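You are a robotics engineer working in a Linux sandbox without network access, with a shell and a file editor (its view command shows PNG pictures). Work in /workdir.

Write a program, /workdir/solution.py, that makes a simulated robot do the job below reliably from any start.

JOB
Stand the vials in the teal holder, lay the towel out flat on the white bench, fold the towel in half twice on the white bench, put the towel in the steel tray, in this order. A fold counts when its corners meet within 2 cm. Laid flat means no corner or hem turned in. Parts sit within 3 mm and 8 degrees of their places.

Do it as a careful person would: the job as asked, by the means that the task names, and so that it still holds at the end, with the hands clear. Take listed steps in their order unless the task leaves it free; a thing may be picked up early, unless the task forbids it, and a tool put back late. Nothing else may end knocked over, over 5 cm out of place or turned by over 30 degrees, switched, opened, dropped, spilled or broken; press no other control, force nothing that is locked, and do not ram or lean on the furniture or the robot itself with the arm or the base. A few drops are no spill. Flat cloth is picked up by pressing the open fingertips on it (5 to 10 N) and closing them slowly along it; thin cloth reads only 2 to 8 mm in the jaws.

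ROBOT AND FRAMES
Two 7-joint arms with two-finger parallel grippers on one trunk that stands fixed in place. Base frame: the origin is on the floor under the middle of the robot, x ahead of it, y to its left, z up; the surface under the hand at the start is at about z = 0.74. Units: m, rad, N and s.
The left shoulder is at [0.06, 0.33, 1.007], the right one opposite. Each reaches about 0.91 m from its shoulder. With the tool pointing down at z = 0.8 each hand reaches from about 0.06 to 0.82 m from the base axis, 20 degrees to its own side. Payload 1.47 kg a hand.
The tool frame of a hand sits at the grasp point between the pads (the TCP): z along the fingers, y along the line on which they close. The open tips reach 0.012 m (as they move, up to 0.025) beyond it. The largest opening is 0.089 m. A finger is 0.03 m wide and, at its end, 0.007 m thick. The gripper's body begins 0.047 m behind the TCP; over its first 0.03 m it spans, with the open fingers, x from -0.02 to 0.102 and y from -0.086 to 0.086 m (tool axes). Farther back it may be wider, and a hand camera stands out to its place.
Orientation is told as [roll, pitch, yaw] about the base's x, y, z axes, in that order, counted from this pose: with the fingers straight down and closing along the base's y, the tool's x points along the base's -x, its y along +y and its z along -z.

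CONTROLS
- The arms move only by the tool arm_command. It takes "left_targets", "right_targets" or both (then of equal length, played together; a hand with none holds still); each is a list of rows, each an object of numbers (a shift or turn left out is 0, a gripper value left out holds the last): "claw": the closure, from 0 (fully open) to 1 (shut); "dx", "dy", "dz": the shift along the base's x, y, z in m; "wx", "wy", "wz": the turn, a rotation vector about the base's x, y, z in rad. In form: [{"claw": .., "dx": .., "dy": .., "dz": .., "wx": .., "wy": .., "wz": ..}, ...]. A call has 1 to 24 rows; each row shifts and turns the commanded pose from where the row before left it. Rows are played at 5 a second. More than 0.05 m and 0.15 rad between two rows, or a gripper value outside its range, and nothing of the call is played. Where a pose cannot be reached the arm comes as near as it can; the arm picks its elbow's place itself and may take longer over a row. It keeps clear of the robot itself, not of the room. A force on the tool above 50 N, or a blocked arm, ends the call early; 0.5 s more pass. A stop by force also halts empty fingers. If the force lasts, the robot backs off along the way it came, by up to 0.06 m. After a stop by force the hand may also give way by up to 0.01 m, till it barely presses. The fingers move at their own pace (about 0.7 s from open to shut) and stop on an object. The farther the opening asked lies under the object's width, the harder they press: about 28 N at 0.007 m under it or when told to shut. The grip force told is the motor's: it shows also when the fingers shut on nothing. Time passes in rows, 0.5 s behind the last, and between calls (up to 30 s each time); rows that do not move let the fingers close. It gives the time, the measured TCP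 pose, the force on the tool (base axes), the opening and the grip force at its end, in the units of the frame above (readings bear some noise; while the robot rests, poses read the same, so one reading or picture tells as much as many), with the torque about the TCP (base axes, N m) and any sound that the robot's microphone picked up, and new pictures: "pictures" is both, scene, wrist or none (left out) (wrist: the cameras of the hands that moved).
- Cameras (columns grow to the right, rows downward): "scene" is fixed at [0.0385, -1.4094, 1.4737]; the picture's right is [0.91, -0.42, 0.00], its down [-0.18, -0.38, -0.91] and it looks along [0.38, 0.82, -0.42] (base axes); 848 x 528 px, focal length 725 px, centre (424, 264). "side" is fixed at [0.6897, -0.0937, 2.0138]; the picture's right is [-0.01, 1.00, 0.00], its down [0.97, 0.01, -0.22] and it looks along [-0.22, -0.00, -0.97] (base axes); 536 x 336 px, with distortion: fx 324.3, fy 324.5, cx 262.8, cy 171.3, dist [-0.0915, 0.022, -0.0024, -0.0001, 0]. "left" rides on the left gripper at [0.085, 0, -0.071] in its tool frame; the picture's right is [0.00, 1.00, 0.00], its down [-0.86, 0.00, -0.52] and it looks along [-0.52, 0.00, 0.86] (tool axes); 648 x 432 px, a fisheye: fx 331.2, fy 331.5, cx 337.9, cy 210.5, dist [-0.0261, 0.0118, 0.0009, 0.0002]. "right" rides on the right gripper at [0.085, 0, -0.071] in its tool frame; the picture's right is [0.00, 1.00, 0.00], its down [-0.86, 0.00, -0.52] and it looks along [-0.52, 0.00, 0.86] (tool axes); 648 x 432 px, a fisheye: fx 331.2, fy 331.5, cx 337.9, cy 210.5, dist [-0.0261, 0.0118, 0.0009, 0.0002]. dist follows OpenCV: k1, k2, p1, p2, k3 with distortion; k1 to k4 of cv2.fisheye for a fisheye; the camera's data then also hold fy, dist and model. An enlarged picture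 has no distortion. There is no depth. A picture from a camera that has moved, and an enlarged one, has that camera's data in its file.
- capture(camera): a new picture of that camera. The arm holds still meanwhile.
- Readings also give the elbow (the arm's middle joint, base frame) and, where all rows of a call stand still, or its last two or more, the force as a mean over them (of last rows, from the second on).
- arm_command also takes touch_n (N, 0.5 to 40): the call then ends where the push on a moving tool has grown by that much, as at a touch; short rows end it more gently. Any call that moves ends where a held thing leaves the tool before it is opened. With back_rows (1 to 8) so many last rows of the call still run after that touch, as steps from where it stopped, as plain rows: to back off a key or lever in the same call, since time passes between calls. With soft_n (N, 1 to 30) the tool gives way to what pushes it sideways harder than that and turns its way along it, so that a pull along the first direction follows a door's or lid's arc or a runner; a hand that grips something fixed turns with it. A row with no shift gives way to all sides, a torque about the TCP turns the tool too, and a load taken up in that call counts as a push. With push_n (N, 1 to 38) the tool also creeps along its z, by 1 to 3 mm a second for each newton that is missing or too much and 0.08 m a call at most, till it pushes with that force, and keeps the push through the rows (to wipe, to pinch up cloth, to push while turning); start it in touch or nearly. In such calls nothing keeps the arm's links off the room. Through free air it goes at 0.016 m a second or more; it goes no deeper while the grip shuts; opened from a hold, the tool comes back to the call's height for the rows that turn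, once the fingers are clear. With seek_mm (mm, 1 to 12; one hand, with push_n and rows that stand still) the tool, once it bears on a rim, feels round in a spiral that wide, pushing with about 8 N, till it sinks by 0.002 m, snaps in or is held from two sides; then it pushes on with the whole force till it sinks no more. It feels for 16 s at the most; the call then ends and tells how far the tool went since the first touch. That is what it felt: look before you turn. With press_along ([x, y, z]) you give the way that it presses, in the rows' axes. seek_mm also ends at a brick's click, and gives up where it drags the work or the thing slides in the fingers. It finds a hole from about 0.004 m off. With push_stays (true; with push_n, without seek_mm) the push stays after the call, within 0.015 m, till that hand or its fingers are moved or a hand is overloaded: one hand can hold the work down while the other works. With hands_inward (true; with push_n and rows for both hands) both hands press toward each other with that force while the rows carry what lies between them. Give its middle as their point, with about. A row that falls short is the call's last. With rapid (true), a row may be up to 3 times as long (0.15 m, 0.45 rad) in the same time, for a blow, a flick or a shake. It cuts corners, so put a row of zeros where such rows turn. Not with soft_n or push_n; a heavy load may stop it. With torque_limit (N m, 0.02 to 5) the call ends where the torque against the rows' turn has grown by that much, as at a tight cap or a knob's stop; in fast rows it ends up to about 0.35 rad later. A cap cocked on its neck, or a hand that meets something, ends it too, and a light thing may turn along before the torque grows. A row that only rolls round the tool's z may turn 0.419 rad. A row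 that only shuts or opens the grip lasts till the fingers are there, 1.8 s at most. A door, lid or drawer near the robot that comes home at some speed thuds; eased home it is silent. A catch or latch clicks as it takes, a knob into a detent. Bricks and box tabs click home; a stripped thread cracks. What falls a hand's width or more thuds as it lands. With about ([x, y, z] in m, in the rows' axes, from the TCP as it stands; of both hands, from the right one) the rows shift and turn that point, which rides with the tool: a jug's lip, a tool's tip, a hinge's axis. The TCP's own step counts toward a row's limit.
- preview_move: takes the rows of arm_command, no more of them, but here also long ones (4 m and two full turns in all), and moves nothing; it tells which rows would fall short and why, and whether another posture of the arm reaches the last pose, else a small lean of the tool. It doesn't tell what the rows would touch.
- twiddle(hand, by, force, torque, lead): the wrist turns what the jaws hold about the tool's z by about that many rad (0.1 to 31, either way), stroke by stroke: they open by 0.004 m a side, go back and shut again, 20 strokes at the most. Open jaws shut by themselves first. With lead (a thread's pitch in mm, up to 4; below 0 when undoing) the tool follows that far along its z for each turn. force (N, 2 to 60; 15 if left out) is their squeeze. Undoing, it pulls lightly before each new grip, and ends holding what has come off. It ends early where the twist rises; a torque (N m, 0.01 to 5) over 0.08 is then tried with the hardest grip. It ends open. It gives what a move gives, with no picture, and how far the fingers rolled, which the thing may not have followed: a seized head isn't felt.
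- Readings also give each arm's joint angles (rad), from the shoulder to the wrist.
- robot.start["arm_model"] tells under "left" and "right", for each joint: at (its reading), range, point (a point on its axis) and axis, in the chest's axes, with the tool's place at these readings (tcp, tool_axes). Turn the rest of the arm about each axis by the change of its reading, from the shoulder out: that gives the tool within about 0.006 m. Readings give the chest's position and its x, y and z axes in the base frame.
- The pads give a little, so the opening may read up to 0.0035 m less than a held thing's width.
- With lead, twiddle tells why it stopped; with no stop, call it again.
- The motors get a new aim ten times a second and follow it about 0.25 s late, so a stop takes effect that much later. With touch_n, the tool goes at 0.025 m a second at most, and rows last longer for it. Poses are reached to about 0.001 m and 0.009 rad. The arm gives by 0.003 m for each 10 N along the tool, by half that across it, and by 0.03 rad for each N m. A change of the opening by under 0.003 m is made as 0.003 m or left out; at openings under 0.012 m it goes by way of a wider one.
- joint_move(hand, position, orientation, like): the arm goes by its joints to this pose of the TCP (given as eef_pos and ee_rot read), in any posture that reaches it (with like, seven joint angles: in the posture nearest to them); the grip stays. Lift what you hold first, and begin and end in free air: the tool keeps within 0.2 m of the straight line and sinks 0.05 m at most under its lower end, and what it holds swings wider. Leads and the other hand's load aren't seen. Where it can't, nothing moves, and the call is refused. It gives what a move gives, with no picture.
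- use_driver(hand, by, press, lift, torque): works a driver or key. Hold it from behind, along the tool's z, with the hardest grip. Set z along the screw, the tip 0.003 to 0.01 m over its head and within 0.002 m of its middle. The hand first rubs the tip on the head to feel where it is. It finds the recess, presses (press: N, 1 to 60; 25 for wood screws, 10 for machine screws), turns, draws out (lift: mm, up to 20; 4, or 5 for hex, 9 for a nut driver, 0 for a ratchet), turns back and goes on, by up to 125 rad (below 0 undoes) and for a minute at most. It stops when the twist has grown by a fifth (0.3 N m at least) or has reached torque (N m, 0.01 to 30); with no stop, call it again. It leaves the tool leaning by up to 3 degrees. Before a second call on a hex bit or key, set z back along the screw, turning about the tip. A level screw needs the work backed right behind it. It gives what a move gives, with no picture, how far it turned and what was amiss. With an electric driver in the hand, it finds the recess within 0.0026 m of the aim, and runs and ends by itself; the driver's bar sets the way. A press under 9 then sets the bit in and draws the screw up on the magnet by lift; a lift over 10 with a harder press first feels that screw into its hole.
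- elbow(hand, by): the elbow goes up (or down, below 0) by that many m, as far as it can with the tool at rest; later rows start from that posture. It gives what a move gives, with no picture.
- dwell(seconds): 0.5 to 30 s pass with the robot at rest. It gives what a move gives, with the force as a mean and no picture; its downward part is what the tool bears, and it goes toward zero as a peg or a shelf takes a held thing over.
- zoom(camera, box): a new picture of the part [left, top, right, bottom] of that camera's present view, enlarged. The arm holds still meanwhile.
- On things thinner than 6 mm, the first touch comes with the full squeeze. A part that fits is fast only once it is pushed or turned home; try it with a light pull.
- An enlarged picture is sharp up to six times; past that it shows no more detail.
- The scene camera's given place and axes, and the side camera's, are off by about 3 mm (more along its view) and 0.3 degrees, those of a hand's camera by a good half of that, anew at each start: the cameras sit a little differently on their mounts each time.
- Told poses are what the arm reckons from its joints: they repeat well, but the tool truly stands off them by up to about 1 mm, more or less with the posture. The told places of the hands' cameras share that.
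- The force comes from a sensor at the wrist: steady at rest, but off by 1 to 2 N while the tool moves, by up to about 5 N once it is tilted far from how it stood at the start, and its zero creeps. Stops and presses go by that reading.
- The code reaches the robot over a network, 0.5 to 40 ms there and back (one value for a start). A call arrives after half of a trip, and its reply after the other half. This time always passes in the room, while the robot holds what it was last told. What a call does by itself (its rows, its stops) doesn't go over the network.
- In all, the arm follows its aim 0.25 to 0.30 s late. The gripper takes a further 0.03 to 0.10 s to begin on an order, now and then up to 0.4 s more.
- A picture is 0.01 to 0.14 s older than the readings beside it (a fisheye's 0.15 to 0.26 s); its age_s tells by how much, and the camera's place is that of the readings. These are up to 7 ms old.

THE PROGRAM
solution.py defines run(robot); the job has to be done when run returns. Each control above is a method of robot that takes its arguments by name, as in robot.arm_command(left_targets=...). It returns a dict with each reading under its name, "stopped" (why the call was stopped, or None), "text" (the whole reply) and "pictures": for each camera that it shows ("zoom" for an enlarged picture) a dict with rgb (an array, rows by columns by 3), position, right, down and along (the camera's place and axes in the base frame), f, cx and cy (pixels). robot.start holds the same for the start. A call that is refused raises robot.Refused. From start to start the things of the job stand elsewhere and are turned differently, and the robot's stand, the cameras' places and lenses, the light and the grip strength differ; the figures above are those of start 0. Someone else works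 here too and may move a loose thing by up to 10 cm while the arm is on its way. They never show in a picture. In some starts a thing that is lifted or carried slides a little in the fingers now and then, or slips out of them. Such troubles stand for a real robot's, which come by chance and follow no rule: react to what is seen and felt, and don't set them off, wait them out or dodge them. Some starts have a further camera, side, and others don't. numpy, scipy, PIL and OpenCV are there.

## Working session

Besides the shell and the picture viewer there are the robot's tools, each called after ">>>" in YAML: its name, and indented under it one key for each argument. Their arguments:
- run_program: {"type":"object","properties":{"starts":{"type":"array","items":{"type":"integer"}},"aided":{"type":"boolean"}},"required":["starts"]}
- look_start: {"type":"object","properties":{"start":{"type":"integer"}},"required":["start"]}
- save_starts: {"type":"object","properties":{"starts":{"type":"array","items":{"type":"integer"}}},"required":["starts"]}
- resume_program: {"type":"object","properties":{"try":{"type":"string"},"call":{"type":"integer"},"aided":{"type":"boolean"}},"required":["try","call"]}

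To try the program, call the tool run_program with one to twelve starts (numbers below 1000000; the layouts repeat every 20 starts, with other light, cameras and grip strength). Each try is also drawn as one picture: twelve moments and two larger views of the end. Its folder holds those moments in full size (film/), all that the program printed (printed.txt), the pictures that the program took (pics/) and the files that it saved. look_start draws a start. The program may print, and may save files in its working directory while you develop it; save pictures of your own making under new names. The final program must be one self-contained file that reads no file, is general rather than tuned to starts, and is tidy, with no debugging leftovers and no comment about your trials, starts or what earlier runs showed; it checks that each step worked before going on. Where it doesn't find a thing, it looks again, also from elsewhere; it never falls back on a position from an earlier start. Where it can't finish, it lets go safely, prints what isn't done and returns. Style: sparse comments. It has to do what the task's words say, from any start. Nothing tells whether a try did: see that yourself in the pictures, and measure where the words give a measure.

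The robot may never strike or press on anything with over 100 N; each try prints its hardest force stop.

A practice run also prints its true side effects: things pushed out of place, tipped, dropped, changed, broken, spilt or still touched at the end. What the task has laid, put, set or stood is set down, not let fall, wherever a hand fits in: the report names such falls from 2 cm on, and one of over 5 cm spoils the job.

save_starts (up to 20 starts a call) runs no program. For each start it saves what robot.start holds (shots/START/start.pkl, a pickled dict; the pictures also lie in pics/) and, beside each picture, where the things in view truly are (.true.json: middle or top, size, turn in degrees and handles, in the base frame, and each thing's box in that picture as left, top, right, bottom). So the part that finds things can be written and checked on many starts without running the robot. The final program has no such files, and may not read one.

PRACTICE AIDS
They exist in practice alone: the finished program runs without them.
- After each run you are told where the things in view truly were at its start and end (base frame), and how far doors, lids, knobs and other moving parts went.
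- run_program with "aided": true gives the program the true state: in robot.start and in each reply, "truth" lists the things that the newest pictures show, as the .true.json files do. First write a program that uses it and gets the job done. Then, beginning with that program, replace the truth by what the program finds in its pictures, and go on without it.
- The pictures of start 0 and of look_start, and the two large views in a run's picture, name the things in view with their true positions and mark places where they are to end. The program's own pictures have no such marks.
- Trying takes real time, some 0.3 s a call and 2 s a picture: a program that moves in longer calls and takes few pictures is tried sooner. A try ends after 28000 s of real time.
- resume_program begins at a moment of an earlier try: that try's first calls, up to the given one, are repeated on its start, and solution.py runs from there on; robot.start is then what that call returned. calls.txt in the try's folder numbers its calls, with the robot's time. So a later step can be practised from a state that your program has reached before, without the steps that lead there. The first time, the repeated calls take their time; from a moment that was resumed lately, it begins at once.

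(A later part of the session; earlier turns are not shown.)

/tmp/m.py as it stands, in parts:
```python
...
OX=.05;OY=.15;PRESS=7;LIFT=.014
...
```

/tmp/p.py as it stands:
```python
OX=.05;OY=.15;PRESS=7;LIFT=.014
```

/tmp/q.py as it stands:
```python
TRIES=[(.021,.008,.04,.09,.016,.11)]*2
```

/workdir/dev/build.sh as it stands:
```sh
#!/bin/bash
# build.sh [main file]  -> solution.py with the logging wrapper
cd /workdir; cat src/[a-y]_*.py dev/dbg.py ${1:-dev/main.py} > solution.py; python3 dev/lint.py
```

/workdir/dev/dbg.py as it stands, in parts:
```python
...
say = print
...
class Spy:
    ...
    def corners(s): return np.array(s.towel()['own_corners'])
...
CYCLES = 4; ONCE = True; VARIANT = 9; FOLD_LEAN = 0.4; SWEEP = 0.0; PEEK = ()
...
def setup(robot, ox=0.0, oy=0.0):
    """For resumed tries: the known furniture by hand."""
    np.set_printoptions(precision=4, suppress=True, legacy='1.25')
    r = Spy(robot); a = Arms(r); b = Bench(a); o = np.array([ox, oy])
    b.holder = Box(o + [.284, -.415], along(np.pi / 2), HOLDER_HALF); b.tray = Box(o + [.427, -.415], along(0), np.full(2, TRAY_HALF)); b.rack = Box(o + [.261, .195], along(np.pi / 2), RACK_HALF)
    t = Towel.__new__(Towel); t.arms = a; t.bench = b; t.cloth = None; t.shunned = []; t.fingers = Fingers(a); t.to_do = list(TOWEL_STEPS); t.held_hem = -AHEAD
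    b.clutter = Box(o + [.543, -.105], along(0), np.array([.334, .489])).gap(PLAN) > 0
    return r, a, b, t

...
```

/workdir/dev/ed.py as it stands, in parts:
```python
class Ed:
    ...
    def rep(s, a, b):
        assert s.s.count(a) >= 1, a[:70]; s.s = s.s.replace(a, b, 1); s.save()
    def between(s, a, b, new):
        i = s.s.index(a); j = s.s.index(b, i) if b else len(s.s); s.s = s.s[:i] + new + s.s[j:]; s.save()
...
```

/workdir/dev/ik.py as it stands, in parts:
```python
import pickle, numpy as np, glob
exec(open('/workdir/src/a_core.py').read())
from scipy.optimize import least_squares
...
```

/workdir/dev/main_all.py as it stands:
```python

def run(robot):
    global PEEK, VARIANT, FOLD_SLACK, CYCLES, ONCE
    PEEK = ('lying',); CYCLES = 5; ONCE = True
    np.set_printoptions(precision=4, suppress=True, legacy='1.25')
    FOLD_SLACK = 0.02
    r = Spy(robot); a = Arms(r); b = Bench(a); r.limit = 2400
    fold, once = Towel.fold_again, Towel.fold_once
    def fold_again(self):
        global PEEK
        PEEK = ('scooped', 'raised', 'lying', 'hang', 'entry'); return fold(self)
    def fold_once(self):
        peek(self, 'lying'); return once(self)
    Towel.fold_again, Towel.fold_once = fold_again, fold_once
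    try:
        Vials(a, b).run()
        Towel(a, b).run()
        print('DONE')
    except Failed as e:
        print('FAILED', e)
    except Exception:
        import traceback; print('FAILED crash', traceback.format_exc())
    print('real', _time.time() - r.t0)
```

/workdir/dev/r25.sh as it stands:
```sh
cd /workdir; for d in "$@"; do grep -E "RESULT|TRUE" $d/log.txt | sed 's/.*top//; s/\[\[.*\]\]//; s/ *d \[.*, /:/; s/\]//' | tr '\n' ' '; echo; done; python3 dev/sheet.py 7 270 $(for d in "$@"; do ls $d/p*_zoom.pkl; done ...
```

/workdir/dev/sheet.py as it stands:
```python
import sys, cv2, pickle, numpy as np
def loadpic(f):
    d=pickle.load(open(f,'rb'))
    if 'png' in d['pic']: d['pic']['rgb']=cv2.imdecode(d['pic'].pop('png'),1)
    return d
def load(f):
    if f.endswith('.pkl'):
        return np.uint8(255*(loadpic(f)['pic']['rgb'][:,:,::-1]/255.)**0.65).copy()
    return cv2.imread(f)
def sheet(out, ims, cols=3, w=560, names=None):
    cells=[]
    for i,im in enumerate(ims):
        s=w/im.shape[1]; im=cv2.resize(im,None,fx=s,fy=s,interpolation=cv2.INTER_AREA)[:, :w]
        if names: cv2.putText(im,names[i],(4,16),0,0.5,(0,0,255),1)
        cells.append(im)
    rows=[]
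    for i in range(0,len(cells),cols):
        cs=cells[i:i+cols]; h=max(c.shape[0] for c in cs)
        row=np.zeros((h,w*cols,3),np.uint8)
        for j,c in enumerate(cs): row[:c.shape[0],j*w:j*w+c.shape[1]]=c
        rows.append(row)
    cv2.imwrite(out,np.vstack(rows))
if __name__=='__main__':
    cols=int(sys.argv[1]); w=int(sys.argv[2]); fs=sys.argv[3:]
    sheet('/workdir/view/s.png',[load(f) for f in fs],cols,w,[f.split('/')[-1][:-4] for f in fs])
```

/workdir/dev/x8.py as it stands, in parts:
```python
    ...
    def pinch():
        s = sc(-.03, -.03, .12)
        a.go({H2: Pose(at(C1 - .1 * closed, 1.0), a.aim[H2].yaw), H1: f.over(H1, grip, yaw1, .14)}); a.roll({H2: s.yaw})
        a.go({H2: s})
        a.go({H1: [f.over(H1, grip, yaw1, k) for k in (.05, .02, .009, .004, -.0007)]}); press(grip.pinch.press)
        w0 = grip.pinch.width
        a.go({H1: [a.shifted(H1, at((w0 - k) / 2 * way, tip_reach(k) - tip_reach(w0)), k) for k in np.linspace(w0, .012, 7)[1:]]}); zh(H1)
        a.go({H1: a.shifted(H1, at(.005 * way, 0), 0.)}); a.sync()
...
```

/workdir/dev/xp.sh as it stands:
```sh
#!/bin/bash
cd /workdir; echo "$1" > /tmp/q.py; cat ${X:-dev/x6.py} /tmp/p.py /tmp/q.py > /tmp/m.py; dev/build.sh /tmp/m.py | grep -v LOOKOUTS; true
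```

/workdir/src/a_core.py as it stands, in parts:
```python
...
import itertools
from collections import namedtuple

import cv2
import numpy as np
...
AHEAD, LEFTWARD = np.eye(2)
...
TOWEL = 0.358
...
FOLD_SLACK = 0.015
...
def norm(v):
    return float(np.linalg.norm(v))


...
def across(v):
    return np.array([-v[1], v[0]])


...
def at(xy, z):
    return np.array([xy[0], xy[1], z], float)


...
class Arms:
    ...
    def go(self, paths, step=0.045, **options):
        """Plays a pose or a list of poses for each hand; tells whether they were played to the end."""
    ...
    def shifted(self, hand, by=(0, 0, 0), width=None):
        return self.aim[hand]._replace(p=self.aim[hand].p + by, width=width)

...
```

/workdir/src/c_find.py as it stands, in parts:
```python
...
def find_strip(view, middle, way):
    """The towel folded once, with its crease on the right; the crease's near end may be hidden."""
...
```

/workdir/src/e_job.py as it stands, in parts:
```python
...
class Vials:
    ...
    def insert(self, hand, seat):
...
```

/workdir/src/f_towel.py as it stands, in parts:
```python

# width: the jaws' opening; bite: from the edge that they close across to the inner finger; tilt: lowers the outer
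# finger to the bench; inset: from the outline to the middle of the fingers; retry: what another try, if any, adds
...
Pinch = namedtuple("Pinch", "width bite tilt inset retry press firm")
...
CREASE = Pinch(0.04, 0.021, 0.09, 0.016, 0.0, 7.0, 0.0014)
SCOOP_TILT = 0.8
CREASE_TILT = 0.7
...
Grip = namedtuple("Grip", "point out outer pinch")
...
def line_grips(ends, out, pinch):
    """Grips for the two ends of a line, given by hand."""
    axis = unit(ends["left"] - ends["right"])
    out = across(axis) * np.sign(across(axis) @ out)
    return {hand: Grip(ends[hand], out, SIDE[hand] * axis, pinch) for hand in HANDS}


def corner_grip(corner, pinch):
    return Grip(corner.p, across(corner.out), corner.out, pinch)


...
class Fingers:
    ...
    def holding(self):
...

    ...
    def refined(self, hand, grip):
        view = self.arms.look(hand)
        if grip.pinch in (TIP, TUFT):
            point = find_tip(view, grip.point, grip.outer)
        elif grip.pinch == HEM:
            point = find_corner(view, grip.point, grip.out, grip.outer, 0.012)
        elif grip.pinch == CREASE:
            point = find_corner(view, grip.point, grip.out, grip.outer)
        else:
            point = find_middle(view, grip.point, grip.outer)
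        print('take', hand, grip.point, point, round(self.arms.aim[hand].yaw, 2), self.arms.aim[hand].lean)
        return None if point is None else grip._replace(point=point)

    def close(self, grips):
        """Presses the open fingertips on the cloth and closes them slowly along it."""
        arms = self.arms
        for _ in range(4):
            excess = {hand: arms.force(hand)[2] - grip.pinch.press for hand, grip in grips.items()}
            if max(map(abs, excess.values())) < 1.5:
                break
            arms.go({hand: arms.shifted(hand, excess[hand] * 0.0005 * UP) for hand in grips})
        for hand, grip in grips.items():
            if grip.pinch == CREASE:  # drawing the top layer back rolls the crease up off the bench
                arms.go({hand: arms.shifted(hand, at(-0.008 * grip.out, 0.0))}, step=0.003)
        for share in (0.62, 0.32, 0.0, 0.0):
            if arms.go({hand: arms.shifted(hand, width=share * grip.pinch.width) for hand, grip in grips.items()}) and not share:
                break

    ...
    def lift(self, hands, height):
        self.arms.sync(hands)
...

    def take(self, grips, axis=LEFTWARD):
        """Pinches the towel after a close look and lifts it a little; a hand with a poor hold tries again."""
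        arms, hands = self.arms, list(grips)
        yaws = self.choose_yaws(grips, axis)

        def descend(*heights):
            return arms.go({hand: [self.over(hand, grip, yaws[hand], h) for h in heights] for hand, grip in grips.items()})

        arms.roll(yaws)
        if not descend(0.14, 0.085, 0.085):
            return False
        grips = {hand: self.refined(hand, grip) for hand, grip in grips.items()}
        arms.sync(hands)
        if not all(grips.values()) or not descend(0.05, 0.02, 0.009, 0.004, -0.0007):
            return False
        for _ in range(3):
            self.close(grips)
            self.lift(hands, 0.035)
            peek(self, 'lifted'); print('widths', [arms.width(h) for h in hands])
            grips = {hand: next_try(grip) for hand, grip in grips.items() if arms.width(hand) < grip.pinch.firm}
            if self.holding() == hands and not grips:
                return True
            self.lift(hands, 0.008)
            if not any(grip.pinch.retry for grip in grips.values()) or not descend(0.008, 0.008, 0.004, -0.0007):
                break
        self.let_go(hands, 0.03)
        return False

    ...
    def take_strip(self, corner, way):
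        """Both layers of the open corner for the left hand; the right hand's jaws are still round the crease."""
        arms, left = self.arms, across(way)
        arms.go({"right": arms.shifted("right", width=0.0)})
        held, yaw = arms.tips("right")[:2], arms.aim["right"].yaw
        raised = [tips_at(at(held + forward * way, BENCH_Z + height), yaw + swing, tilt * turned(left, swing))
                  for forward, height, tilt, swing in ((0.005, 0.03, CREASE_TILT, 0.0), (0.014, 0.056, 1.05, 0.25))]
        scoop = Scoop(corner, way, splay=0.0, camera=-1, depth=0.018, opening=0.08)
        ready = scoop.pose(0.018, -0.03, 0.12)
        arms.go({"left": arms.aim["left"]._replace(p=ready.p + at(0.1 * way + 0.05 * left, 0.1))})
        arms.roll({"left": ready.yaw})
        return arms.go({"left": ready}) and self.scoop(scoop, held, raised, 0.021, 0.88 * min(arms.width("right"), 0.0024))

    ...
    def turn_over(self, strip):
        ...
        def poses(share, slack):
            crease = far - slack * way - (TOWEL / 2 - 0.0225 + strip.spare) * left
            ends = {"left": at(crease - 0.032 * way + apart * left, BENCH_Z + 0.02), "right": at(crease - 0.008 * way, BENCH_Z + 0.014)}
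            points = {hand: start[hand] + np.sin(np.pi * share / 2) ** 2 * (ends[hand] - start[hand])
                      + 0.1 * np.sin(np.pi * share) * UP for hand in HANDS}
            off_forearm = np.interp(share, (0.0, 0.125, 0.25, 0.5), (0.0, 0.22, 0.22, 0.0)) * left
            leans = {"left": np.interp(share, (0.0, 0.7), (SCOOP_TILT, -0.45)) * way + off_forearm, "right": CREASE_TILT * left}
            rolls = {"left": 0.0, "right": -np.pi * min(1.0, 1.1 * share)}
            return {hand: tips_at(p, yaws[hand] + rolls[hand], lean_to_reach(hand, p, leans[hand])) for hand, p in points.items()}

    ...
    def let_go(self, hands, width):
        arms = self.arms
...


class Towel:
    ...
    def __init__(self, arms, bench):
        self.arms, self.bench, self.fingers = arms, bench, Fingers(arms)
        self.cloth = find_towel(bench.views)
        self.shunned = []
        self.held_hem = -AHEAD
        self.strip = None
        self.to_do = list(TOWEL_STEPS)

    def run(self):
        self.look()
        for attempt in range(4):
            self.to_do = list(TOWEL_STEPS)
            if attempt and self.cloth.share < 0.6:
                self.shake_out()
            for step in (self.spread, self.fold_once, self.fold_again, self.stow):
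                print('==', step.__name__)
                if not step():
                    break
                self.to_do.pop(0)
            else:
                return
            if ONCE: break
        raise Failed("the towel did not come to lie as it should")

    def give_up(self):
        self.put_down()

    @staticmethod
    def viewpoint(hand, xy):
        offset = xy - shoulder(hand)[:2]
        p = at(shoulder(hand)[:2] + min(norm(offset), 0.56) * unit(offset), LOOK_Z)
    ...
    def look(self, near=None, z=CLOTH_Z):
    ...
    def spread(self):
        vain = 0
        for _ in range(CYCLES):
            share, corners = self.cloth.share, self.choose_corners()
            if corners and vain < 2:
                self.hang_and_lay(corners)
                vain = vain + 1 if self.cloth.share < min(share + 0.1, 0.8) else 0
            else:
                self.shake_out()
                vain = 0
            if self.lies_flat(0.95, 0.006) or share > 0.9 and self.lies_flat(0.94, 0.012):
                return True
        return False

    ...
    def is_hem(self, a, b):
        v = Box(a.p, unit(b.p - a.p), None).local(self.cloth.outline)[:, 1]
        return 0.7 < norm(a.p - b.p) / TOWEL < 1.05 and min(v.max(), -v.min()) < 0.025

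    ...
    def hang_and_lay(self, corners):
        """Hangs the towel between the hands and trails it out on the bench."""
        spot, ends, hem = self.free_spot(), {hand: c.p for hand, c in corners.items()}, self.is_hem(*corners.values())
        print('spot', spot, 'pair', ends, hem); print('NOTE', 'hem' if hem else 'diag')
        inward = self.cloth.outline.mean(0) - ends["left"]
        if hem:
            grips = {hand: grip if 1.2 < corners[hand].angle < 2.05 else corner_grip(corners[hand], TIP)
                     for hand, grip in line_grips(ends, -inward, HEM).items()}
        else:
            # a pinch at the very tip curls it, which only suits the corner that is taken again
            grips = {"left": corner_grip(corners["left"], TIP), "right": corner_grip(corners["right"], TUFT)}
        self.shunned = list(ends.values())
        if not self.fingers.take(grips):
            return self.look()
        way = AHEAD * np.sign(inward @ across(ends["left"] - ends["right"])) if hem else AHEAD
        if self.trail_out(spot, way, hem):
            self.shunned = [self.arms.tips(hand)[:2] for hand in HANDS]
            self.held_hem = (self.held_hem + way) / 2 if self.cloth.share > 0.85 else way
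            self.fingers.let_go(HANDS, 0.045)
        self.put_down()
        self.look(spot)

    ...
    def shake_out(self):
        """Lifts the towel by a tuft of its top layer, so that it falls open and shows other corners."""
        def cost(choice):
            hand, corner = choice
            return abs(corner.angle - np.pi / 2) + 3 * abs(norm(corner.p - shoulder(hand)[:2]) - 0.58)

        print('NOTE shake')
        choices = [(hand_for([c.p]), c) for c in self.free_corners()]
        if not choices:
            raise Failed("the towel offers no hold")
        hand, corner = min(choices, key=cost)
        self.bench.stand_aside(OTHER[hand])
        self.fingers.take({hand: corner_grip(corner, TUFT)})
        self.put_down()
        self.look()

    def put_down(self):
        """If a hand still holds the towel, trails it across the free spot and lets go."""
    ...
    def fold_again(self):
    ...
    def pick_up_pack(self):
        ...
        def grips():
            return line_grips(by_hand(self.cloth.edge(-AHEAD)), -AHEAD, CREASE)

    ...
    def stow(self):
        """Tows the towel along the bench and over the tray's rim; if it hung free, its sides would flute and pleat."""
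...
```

View /workdir/view/s.png

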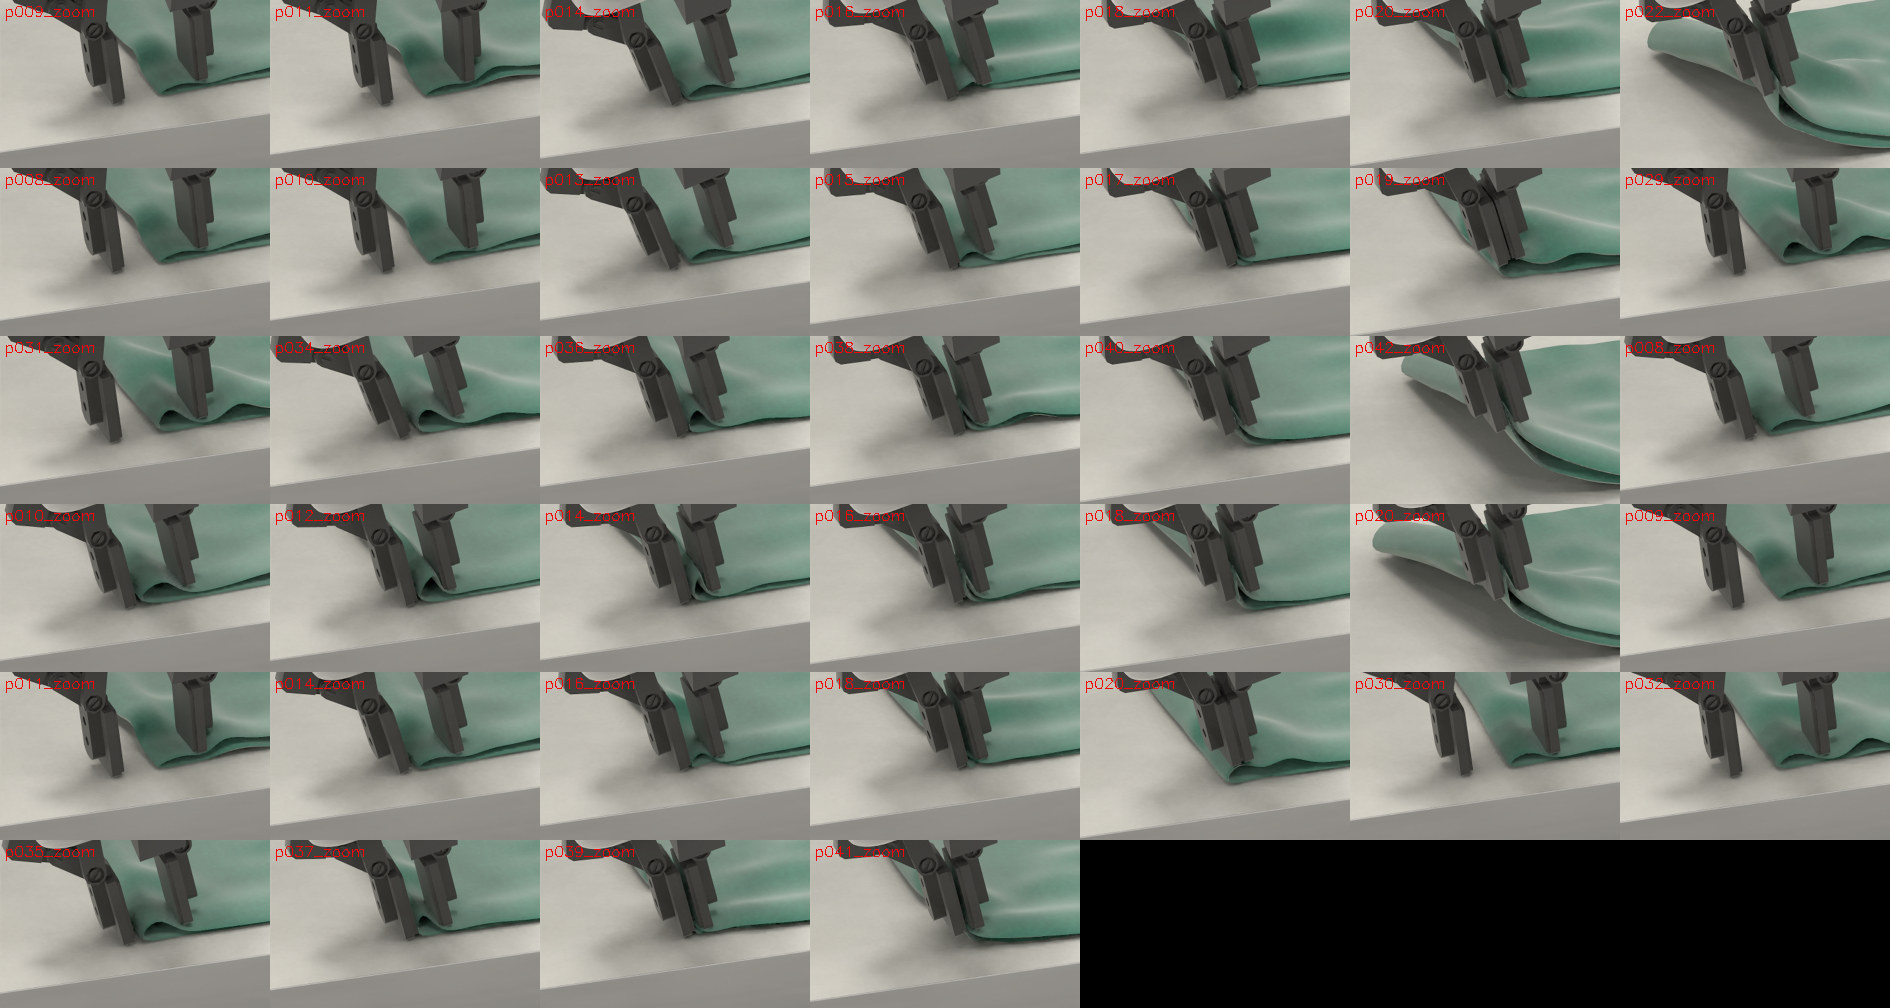

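```bash
cd /workdir && X=dev/x25.py dev/xp.sh "TRIES=[(.018,.008,.027,.2,.016,.0)]"
```

```text
unused shot
```

>>> resume_program:
  try: "093_start639"
  call: 177
  aided: true

```text
start 639: the program ran to its end; ended at 339 s after 20 calls; force stops 0; side effects: ac towel is still touched; picture: runs/099_start639/film.png
truly, at the start (base frame, m): spore vial middle [0.311, 0.39, 0.774], turned -90.0 degrees; spore vial middle [0.311, 0.345, 0.774], turned -90.0 degrees; spore vial middle [0.311, 0.3, 0.774], turned -90.0 degrees; towel middle [0.523, 0.34, 0.761], its own corners [[0.523, 0.318, 0.741], [0.473, 0.217, 0.75], [0.596, 0.371, 0.741], [0.546, 0.486, 0.741]], 24% lying open; white bench top [0.593, 0.045, 0.74], turned -90.0 degrees; tray top [0.477, -0.265, 0.744], turned -90.0 degrees; steel tray middle [0.459, -0.265, 0.76], turned -90.0 degrees; funnel lid middle [0.324, 0.775, 0.752], turned -90.0 degrees
truly, at the end (base frame, m): spore vial middle [0.333, -0.219, 0.774], turned -91.0 degrees; spore vial middle [0.332, -0.264, 0.774], turned -91.0 degrees; spore vial middle [0.332, -0.309, 0.774], turned -118.0 degrees; towel middle [0.566, 0.056, 0.75], its own corners [[0.639, 0.143, 0.745], [0.635, 0.143, 0.75], [0.643, 0.15, 0.741], [0.647, 0.149, 0.742]], 25% lying open; white bench top [0.593, 0.045, 0.74], turned -90.0 degrees; tray top [0.476, -0.265, 0.744], turned -90.0 degrees; steel tray middle [0.458, -0.265, 0.76], turned -90.0 degrees
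```

```bash
cd /workdir && X=dev/x25.py dev/xp.sh "TRIES=[(.024,.008,.027,.2,.016,.0)]"
```

```text
unused shot
```

>>> resume_program:
  try: "093_start639"
  call: 177
  aided: true

```text
start 639: the program ran to its end; ended at 342 s after 20 calls; force stops 0; side effects: ac towel is still touched; picture: runs/100_start639/film.png
truly, at the start (base frame, m): spore vial middle [0.311, 0.39, 0.774], turned -90.0 degrees; spore vial middle [0.311, 0.345, 0.774], turned -90.0 degrees; spore vial middle [0.311, 0.3, 0.774], turned -90.0 degrees; towel middle [0.523, 0.34, 0.761], its own corners [[0.523, 0.318, 0.741], [0.473, 0.217, 0.75], [0.596, 0.371, 0.741], [0.546, 0.486, 0.741]], 24% lying open; white bench top [0.593, 0.045, 0.74], turned -90.0 degrees; tray top [0.477, -0.265, 0.744], turned -90.0 degrees; steel tray middle [0.459, -0.265, 0.76], turned -90.0 degrees; funnel lid middle [0.324, 0.775, 0.752], turned -90.0 degrees
truly, at the end (base frame, m): spore vial middle [0.333, -0.219, 0.774], turned -91.0 degrees; spore vial middle [0.332, -0.264, 0.774], turned -91.0 degrees; spore vial middle [0.332, -0.309, 0.774], turned -118.0 degrees; towel middle [0.57, 0.058, 0.751], its own corners [[0.642, 0.146, 0.745], [0.638, 0.146, 0.749], [0.645, 0.152, 0.741], [0.649, 0.151, 0.742]], 24% lying open; white bench top [0.593, 0.045, 0.74], turned -90.0 degrees; tray top [0.476, -0.265, 0.744], turned -90.0 degrees; steel tray middle [0.458, -0.265, 0.76], turned -90.0 degrees; box of autoclave pouches middle [0.864, -0.285, 0.765], turned -87.0 degrees
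```

```bash
cd /workdir && X=dev/x25.py dev/xp.sh "TRIES=[(.021,.011,.027,.2,.016,.0)]"
```

```text
unused shot
```

>>> resume_program:
  try: "093_start639"
  call: 177
  aided: true

```text
start 639: the program ran to its end; ended at 338 s after 20 calls; force stops 0; side effects: ac towel is still touched; picture: runs/101_start639/film.png
truly, at the start (base frame, m): spore vial middle [0.311, 0.39, 0.774], turned -90.0 degrees; spore vial middle [0.311, 0.345, 0.774], turned -90.0 degrees; spore vial middle [0.311, 0.3, 0.774], turned -90.0 degrees; towel middle [0.523, 0.34, 0.761], its own corners [[0.523, 0.318, 0.741], [0.473, 0.217, 0.75], [0.596, 0.371, 0.741], [0.546, 0.486, 0.741]], 24% lying open; white bench top [0.593, 0.045, 0.74], turned -90.0 degrees; tray top [0.477, -0.265, 0.744], turned -90.0 degrees; steel tray middle [0.459, -0.265, 0.76], turned -90.0 degrees; funnel lid middle [0.324, 0.775, 0.752], turned -90.0 degrees
truly, at the end (base frame, m): spore vial middle [0.333, -0.219, 0.774], turned -91.0 degrees; spore vial middle [0.332, -0.264, 0.774], turned -91.0 degrees; spore vial middle [0.332, -0.309, 0.774], turned -118.0 degrees; towel middle [0.569, 0.057, 0.751], its own corners [[0.64, 0.146, 0.745], [0.637, 0.146, 0.749], [0.644, 0.152, 0.741], [0.648, 0.151, 0.742]], 24% lying open; white bench top [0.593, 0.045, 0.74], turned -90.0 degrees; tray top [0.476, -0.265, 0.744], turned -90.0 degrees; steel tray middle [0.458, -0.265, 0.76], turned -90.0 degrees; box of autoclave pouches middle [0.864, -0.285, 0.765], turned -87.0 degrees
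```

```bash
cd /workdir && bash dev/r25.sh runs/099* runs/10[01]*
```

```text
 0.755:12  0.754:12  0.754:12  0.755:13  0.758:13  0.759:13  0.767:15   # RESULT 0.018 0.008 0.0047  0.799:16   # RESULT high 0.0047 
 0.755:12  0.754:12  0.755:13  0.759:11  0.762:12  0.762:12  0.768:13   # RESULT 0.024 0.008 0.0068  0.801:14   # RESULT high 0.0068 
 0.755:12  0.753:12  0.755:13  0.758:12  0.760:12  0.762:13  0.768:13   # RESULT 0.021 0.011 0.0052  0.802:14   # RESULT high 0.0052 
```

View /workdir/view/s.png

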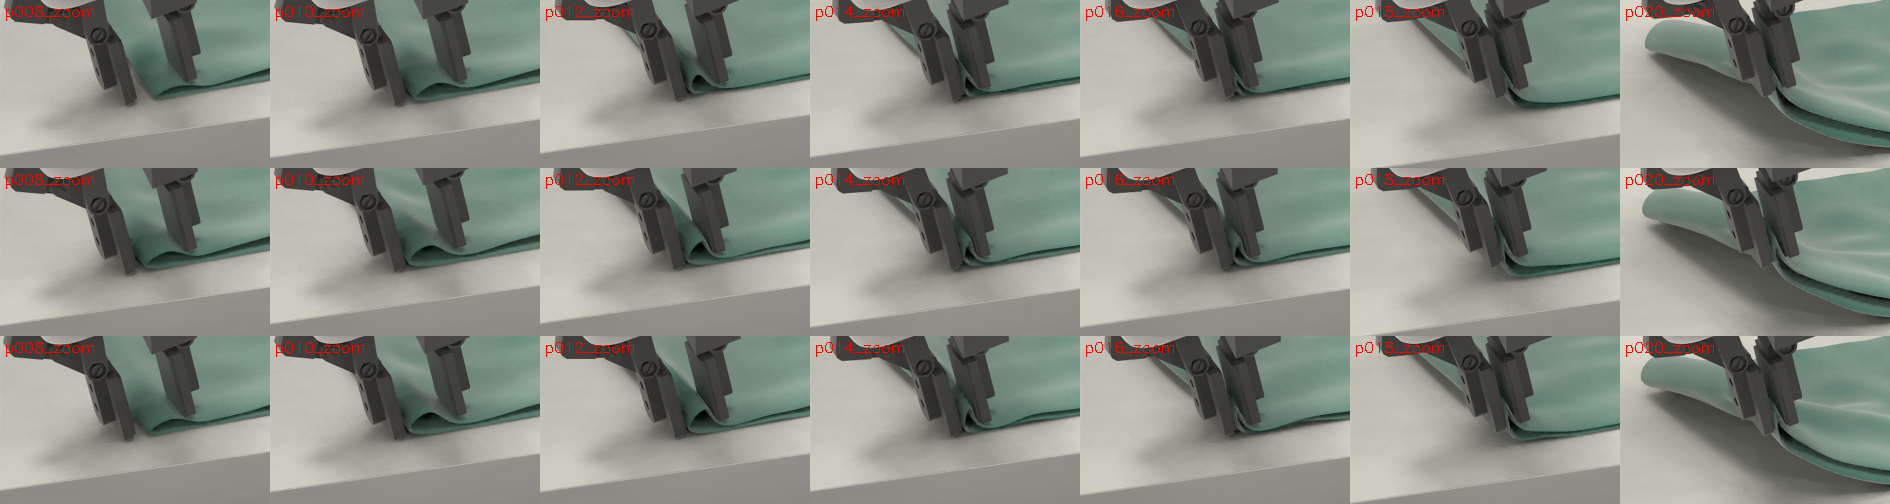

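```bash
cd /workdir; python3 - <<'E'
import sys; sys.path.insert(0,'dev')
from ed import Ed
e=Ed('src/f_towel.py')
e.between("# width: the jaws' opening","SCOOP_TILT = ",'''class Pinch(NamedTuple):
    inset: float = 0.016  # from the outline to the middle of the fingers
    width: float = 0.04  # of the open jaws
    bite: float = 0.0  # from an edge that they close across to the inner finger
    tilt: float = 0.0  # lowers the outer finger to the bench
    press: float = 6.5
    draw: float = 0.0  # drawing the top layer back first rolls a crease up off the bench
    lift: float = 0.035  # to try the hold
    firm: float = 0.0014  # the least that a good hold reads in the jaws
    retry: float = 0.0  # how much farther in another try goes, if there is one


TIP = Pinch(retry=0.005)
TUFT = Pinch(inset=0.044, retry=-0.01)
HEM = Pinch(width=0.036, bite=0.032, tilt=0.02, press=8.0, retry=0.005)
RIDGE = Pinch(inset=0.013, press=8.0, firm=0.00215)
FIRST_CREASE = Pinch(width=0.027, bite=0.021, tilt=0.11, press=7.0, draw=0.009, lift=0.014)
LAST_CREASE = FIRST_CREASE._replace(tilt=0.2, firm=0.0033)
''')
e.rep("elif grip.pinch == CREASE:\n            point","elif grip.pinch.draw:\n            point")
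e.rep("""            if grip.pinch == CREASE:  # drawing the top layer back rolls the crease up off the bench
                arms.go({hand: arms.shifted(hand, at(-0.008 * grip.out, 0.0))}, step=0.003)""","""            if grip.pinch.draw:
                arms.go({hand: arms.shifted(hand, at(-grip.pinch.draw * grip.out, 0.0))}, step=0.003)""")
e.rep("self.lift(hands, 0.035)","self.lift(hands, min(grip.pinch.lift for grip in grips.values()))")
e.rep("-AHEAD, CREASE)","-AHEAD, LAST_CREASE)")
e.rep("""the right hand's jaws are still round the crease.\"\"\"
        arms, left = self.arms, across(way)
        arms.go({"right": arms.shifted("right", width=0.0)})
""","""the right hand's jaws should still be round the crease.\"\"\"
        arms, left = self.arms, across(way)
        arms.go({"right": arms.shifted("right", width=0.0)})
        if not self.holding():
            self.let_go(["right"], 0.018)
            crease = Grip(corner - TOWEL / 2 * left, -left, -way, FIRST_CREASE)
            if not any(self.take({"right": crease}) for _ in range(2)):
                return False
""")
e.rep("0.0225 + strip.spare","0.0235 + strip.spare")
e.rep("min(v.max(), -v.min()) < 0.025","min(v.max(), -v.min()) < 0.11 * norm(a.p - b.p)")
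e.rep("""        self.shunned = []
""","""        self.shunned = []
        self.doubled = False
""")
e.rep("""            if attempt and self.cloth.share < 0.6:
                self.shake_out()
""","""            self.doubled = attempt > 0 and self.cloth.share < 0.62
            if self.doubled and self.cloth.share < 0.4:
                self.shake_out()
""")
e.rep("if corners and vain < 2:","if corners and vain < 2 + self.doubled:")
e.between("        if hem:\n            grips = {hand: grip if","        self.shunned = list(ends","""        if hem:
            grips = line_grips(ends, -inward, HEM)
            for hand, corner in corners.items():
                if not 1.2 < corner.angle < 2.05:
                    grips[hand] = corner_grip(corner, TIP)
                elif self.doubled:  # a tuft is of the top layer alone
                    grips[hand] = corner_grip(corner, TUFT)
        else:
            # a pinch at the very tip curls it, which only suits the corner that is taken again
            grips = {"left": corner_grip(corners["left"], TIP), "right": corner_grip(corners["right"], TUFT)}
""")
e.rep("""        self.put_down()
        self.look(spot)

    def trail_out""","""        self.put_down()
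        self.look(spot)
        self.doubled = hem and self.cloth.share < 0.62

    def trail_out""")
e.rep("""        self.fingers.take({hand: corner_grip(corner, TUFT)})
""","""        self.fingers.take({hand: corner_grip(corner, TUFT)})
        self.doubled = False
""")
Ed('src/a_core.py').rep("from collections import namedtuple\n","from collections import namedtuple\nfrom typing import NamedTuple\n")
Ed('dev/dbg.py').rep("t.shunned = [];","t.shunned = []; t.doubled = False;")
E
cat > dev/x26.py <<'E'

def run(robot):
    global PEEK, CYCLES, FOLD_SLACK
    r, a, b, t = setup(robot, OX, OY); CYCLES = 4; FOLD_SLACK = .02
    PEEK = ('scooped', 'raised', 'lying', 'hang', 'entry', 'lifted')
    if STRIP:
        t.strip = find_strip(a.look('left'), np.array(STRIP), AHEAD); say(t.fold_again(), t.stow())
    else:
        t.look(); t.doubled = True; PEEK = ('hang',); say(t.spread())
E
dev/build.sh dev/main_all.py; python3 dev/mock.py | tail -5; X=dev/x26.py dev/xp.sh "OX=.1;OY=0;STRIP=(.5,.002)"
```

```text
unused shot
0 None done 115
11 None done 115
4 None done 115
19 10 done 139
1 60 done 197
unused shot
```

>>> resume_program:
  try: "093_start624"
  call: 109
  aided: true

```text
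start 624: the program ran to its end; ended at 312 s after 84 calls; force stops 0; side effects: none; picture: runs/102_start624/film.png
truly, at the start (base frame, m): spore vial middle [0.361, 0.24, 0.774], turned -90.0 degrees; spore vial middle [0.361, 0.195, 0.774], turned -90.0 degrees; spore vial middle [0.361, 0.15, 0.774], turned -90.0 degrees; towel middle [0.573, 0.19, 0.761], its own corners [[0.573, 0.168, 0.741], [0.523, 0.067, 0.75], [0.646, 0.221, 0.741], [0.596, 0.336, 0.741]], 24% lying open; white bench top [0.643, -0.105, 0.74], turned -90.0 degrees; tray top [0.527, -0.415, 0.744], turned -90.0 degrees; steel tray middle [0.509, -0.415, 0.76], turned -90.0 degrees
truly, at the end (base frame, m): spore vial middle [0.384, -0.371, 0.774], turned -89.0 degrees; spore vial middle [0.385, -0.415, 0.774], turned -89.0 degrees; spore vial middle [0.383, -0.46, 0.774], turned -89.0 degrees; towel middle [0.521, -0.419, 0.748], its own corners [[0.439, -0.331, 0.756], [0.439, -0.335, 0.758], [0.432, -0.342, 0.745], [0.434, -0.339, 0.746]], 27% lying open; white bench top [0.643, -0.105, 0.74], turned -90.0 degrees; tray top [0.527, -0.415, 0.744], turned -90.0 degrees; steel tray middle [0.509, -0.415, 0.76], turned -90.0 degrees
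True True
```

```bash
cd /workdir && X=dev/x26.py dev/xp.sh "OX=0;OY=0;STRIP=None"
```

```text
unused shot
```

>>> resume_program:
  try: "093_start628"
  call: 109
  aided: true

```text
start 628: the program ran to its end; ended at 347 s after 99 calls; force stops 0; side effects: none; picture: runs/103_start628/film.png
truly, at the start (base frame, m): spore vial middle [0.261, 0.24, 0.774], turned -90.0 degrees; spore vial middle [0.261, 0.195, 0.774], turned -90.0 degrees; spore vial middle [0.261, 0.15, 0.774], turned -90.0 degrees; towel middle [0.473, 0.19, 0.761], its own corners [[0.473, 0.168, 0.741], [0.423, 0.067, 0.75], [0.546, 0.221, 0.741], [0.496, 0.336, 0.741]], 24% lying open; white bench top [0.543, -0.105, 0.74], turned -90.0 degrees; tray top [0.427, -0.415, 0.744], turned -90.0 degrees; steel tray middle [0.409, -0.415, 0.76], turned -90.0 degrees; measuring flask middle [0.809, 0.295, 0.845], turned -80.0 degrees
truly, at the end (base frame, m): spore vial middle [0.284, -0.369, 0.774], turned -69.0 degrees; spore vial middle [0.284, -0.414, 0.774], turned -89.0 degrees; spore vial middle [0.283, -0.46, 0.774], turned -89.0 degrees; towel middle [0.533, -0.046, 0.751], its own corners [[0.493, -0.142, 0.741], [0.686, -0.119, 0.741], [0.508, -0.098, 0.741], [0.457, 0.156, 0.742]], 39% lying open; white bench top [0.543, -0.105, 0.74], turned -90.0 degrees; tray top [0.427, -0.415, 0.744], turned -90.0 degrees
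False
```

```bash
cd /workdir && for d in runs/10[23]*; do cat $d/printed.txt; grep -E "NOTE|TRUE|widths|apart|take |cloth" $d/log.txt | sed 's/\[\[.*\]\]//' | cut -c1-160; done; python3 dev/sheet.py 5 380 runs/10[23]*/p*_zoom.pkl
```

```text
True True
  # take right [ 0.3148 -0.0825] [ 0.3169 -0.074 ] -3.15 [0.0014 0.11  ]
  #   TRUE n15 open 0.50 top 0.765  d [2, 2, 354, 355, 356, 357]
  # widths [0.0024]
  #   TRUE n21 open 0.48 top 0.802  d [2, 3, 355, 356, 357, 358]
  #   TRUE n25 open 0.49 top 0.779  d [3, 7, 343, 345, 347, 349]
  # widths [0.0027, 0.0024]
  #   TRUE n28 open 0.31 top 0.880  d [2, 6, 223, 223, 224, 224]
  #   TRUE n30 open 0.26 top 0.826  d [3, 5, 92, 92, 94, 94]
  # cloth share 0.250 whole 1 ragged 0.002 sides [0.183 0.18  0.18  0.174] missing [0.005 0.007 0.005 0.002] quad 
  #   TRUE n40 open 0.26 top 0.759  d [5, 7, 10, 10, 11, 11]
  #   TRUE n42 open 0.26 top 0.759  d [5, 7, 10, 10, 11, 11]
  # take right [ 0.4991 -0.0895] [ 0.5037 -0.0898] -4.67 [0.1998 0.0078]
  #   TRUE n53 open 0.24 top 0.768  d [4, 9, 10, 10, 12, 12]
  # widths [0.0048]
  #   TRUE n55 open 0.23 top 0.802  d [5, 9, 10, 10, 12, 13]
  #   TRUE n61 open 0.23 top 0.802  d [4, 9, 10, 10, 13, 13]
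  #   TRUE n65 open 0.23 top 0.790  d [5, 9, 10, 10, 13, 13]
  # widths [0.0065, 0.0044]
  #   TRUE n75 open 0.18 top 0.848  d [5, 7, 9, 10, 13, 14]
  # cloth share 0.249 whole 1 ragged 0.002 sides [0.18  0.177 0.179 0.179] missing [0.004 0.002 0.002 0.004] quad 
  #   TRUE n83 open 0.27 top 0.760  d [4, 4, 14, 14, 16, 17]
  #   TRUE n84 open 0.27 top 0.760  d [4, 4, 14, 14, 16, 17]
False
  # cloth share 0.432 whole 1 ragged 0.054 sides [0.13  0.341 0.011 0.357] missing [0.001 0.012 0.05  0.058] quad 
  #   TRUE n3 open 0.45 top 0.776  d [11, 262, 264, 335, 346, 364]
  # NOTE hem
  # take left [0.3357 0.1732] [0.3402 0.1738] 4.84 [0. 0.]
  # take right [ 0.3314 -0.1712] [ 0.3257 -0.1729] -2.29 [0. 0.]
  # widths [0.0029, 0.0038]
  # apart 0.30402580920029176 [-0.1 -2.7  0. ] [ 0.5  2.1 -0.6] 0.0029 0.0038
  #   TRUE n17 open 0.16 top 1.123  d [24, 292, 315, 340, 340, 405]
  # apart 0.30556164046722817 [ 0.  -2.7 -0.2] [ 0.4  2.4 -0.3] 0.0029 0.0038
  #   TRUE n21 open 0.43 top 0.774  d [26, 294, 304, 341, 341, 381]
  # cloth share 0.426 whole 1 ragged 0.056 sides [0.133 0.366 0.026 0.391] missing [0.001 0.007 0.065 0.086] quad 
  #   TRUE n27 open 0.44 top 0.774  d [20, 302, 303, 330, 342, 378]
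  # NOTE hem
  # take left [0.338  0.1532] [0.3406 0.1572] 4.72 [0. 0.]
  # take right [ 0.3134 -0.1809] [ 0.3084 -0.1885] -2.3 [0. 0.]
  # widths [0.0029, 0.0045]
  # apart 0.29837765200681726 [-0.1 -2.   0. ] [ 0.3  1.9 -0.7] 0.0029 0.0038
  #   TRUE n41 open 0.14 top 1.130  d [19, 285, 300, 333, 345, 388]
  # apart 0.3000296130025574 [-0.1 -2.9 -0.2] [ 0.3  2.4 -0.3] 0.0029 0.0038
  #   TRUE n45 open 0.38 top 0.781  d [18, 287, 288, 334, 346, 375]
  # cloth share 0.406 whole 1 ragged 0.063 sides [0.084 0.355 0.073 0.402] missing [0.003 0.006 0.059 0.122] quad 
  #   TRUE n51 open 0.43 top 0.774  d [21, 296, 301, 328, 341, 376]
  # NOTE hem
  # take left [0.3357 0.1552] [0.3382 0.1593] 4.76 [0. 0.]
  # take right [ 0.3111 -0.1726] [ 0.3091 -0.1829] -2.3 [0. 0.]
  # widths [0.0026, 0.0045]
  # apart 0.31583368192419947 [-0.3 -0.8 -0.3] [ 0.5  0.2 -1. ] 0.0026 0.0045
  #   TRUE n64 open 0.16 top 1.129  d [16, 295, 311, 333, 340, 388]
  # apart 0.32188533998900803 [ 0.3 -0.7 -0.2] [ 0.7  0.1 -0.6] 0.0026 0.0038
  #   TRUE n68 open 0.39 top 0.782  d [20, 276, 288, 334, 346, 370]
  # cloth share 0.413 whole 1 ragged 0.055 sides [0.131 0.361 0.013 0.379] missing [0.002 0.007 0.064 0.074] quad 
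  #   TRUE n74 open 0.43 top 0.774  d [18, 292, 294, 328, 338, 374]
  # NOTE shake
  # take right [ 0.6192 -0.0974] [ 0.616  -0.0936] -2.65 [0. 0.]
  # widths [0.0032]
  # cloth share 0.376 whole 1 ragged 0.024 sides [0.28  0.167 0.404 0.165] missing [0.05  0.027 0.007 0.014] quad 
  #   TRUE n99 open 0.39 top 0.778  d [46, 179, 194, 259, 300, 358]
```

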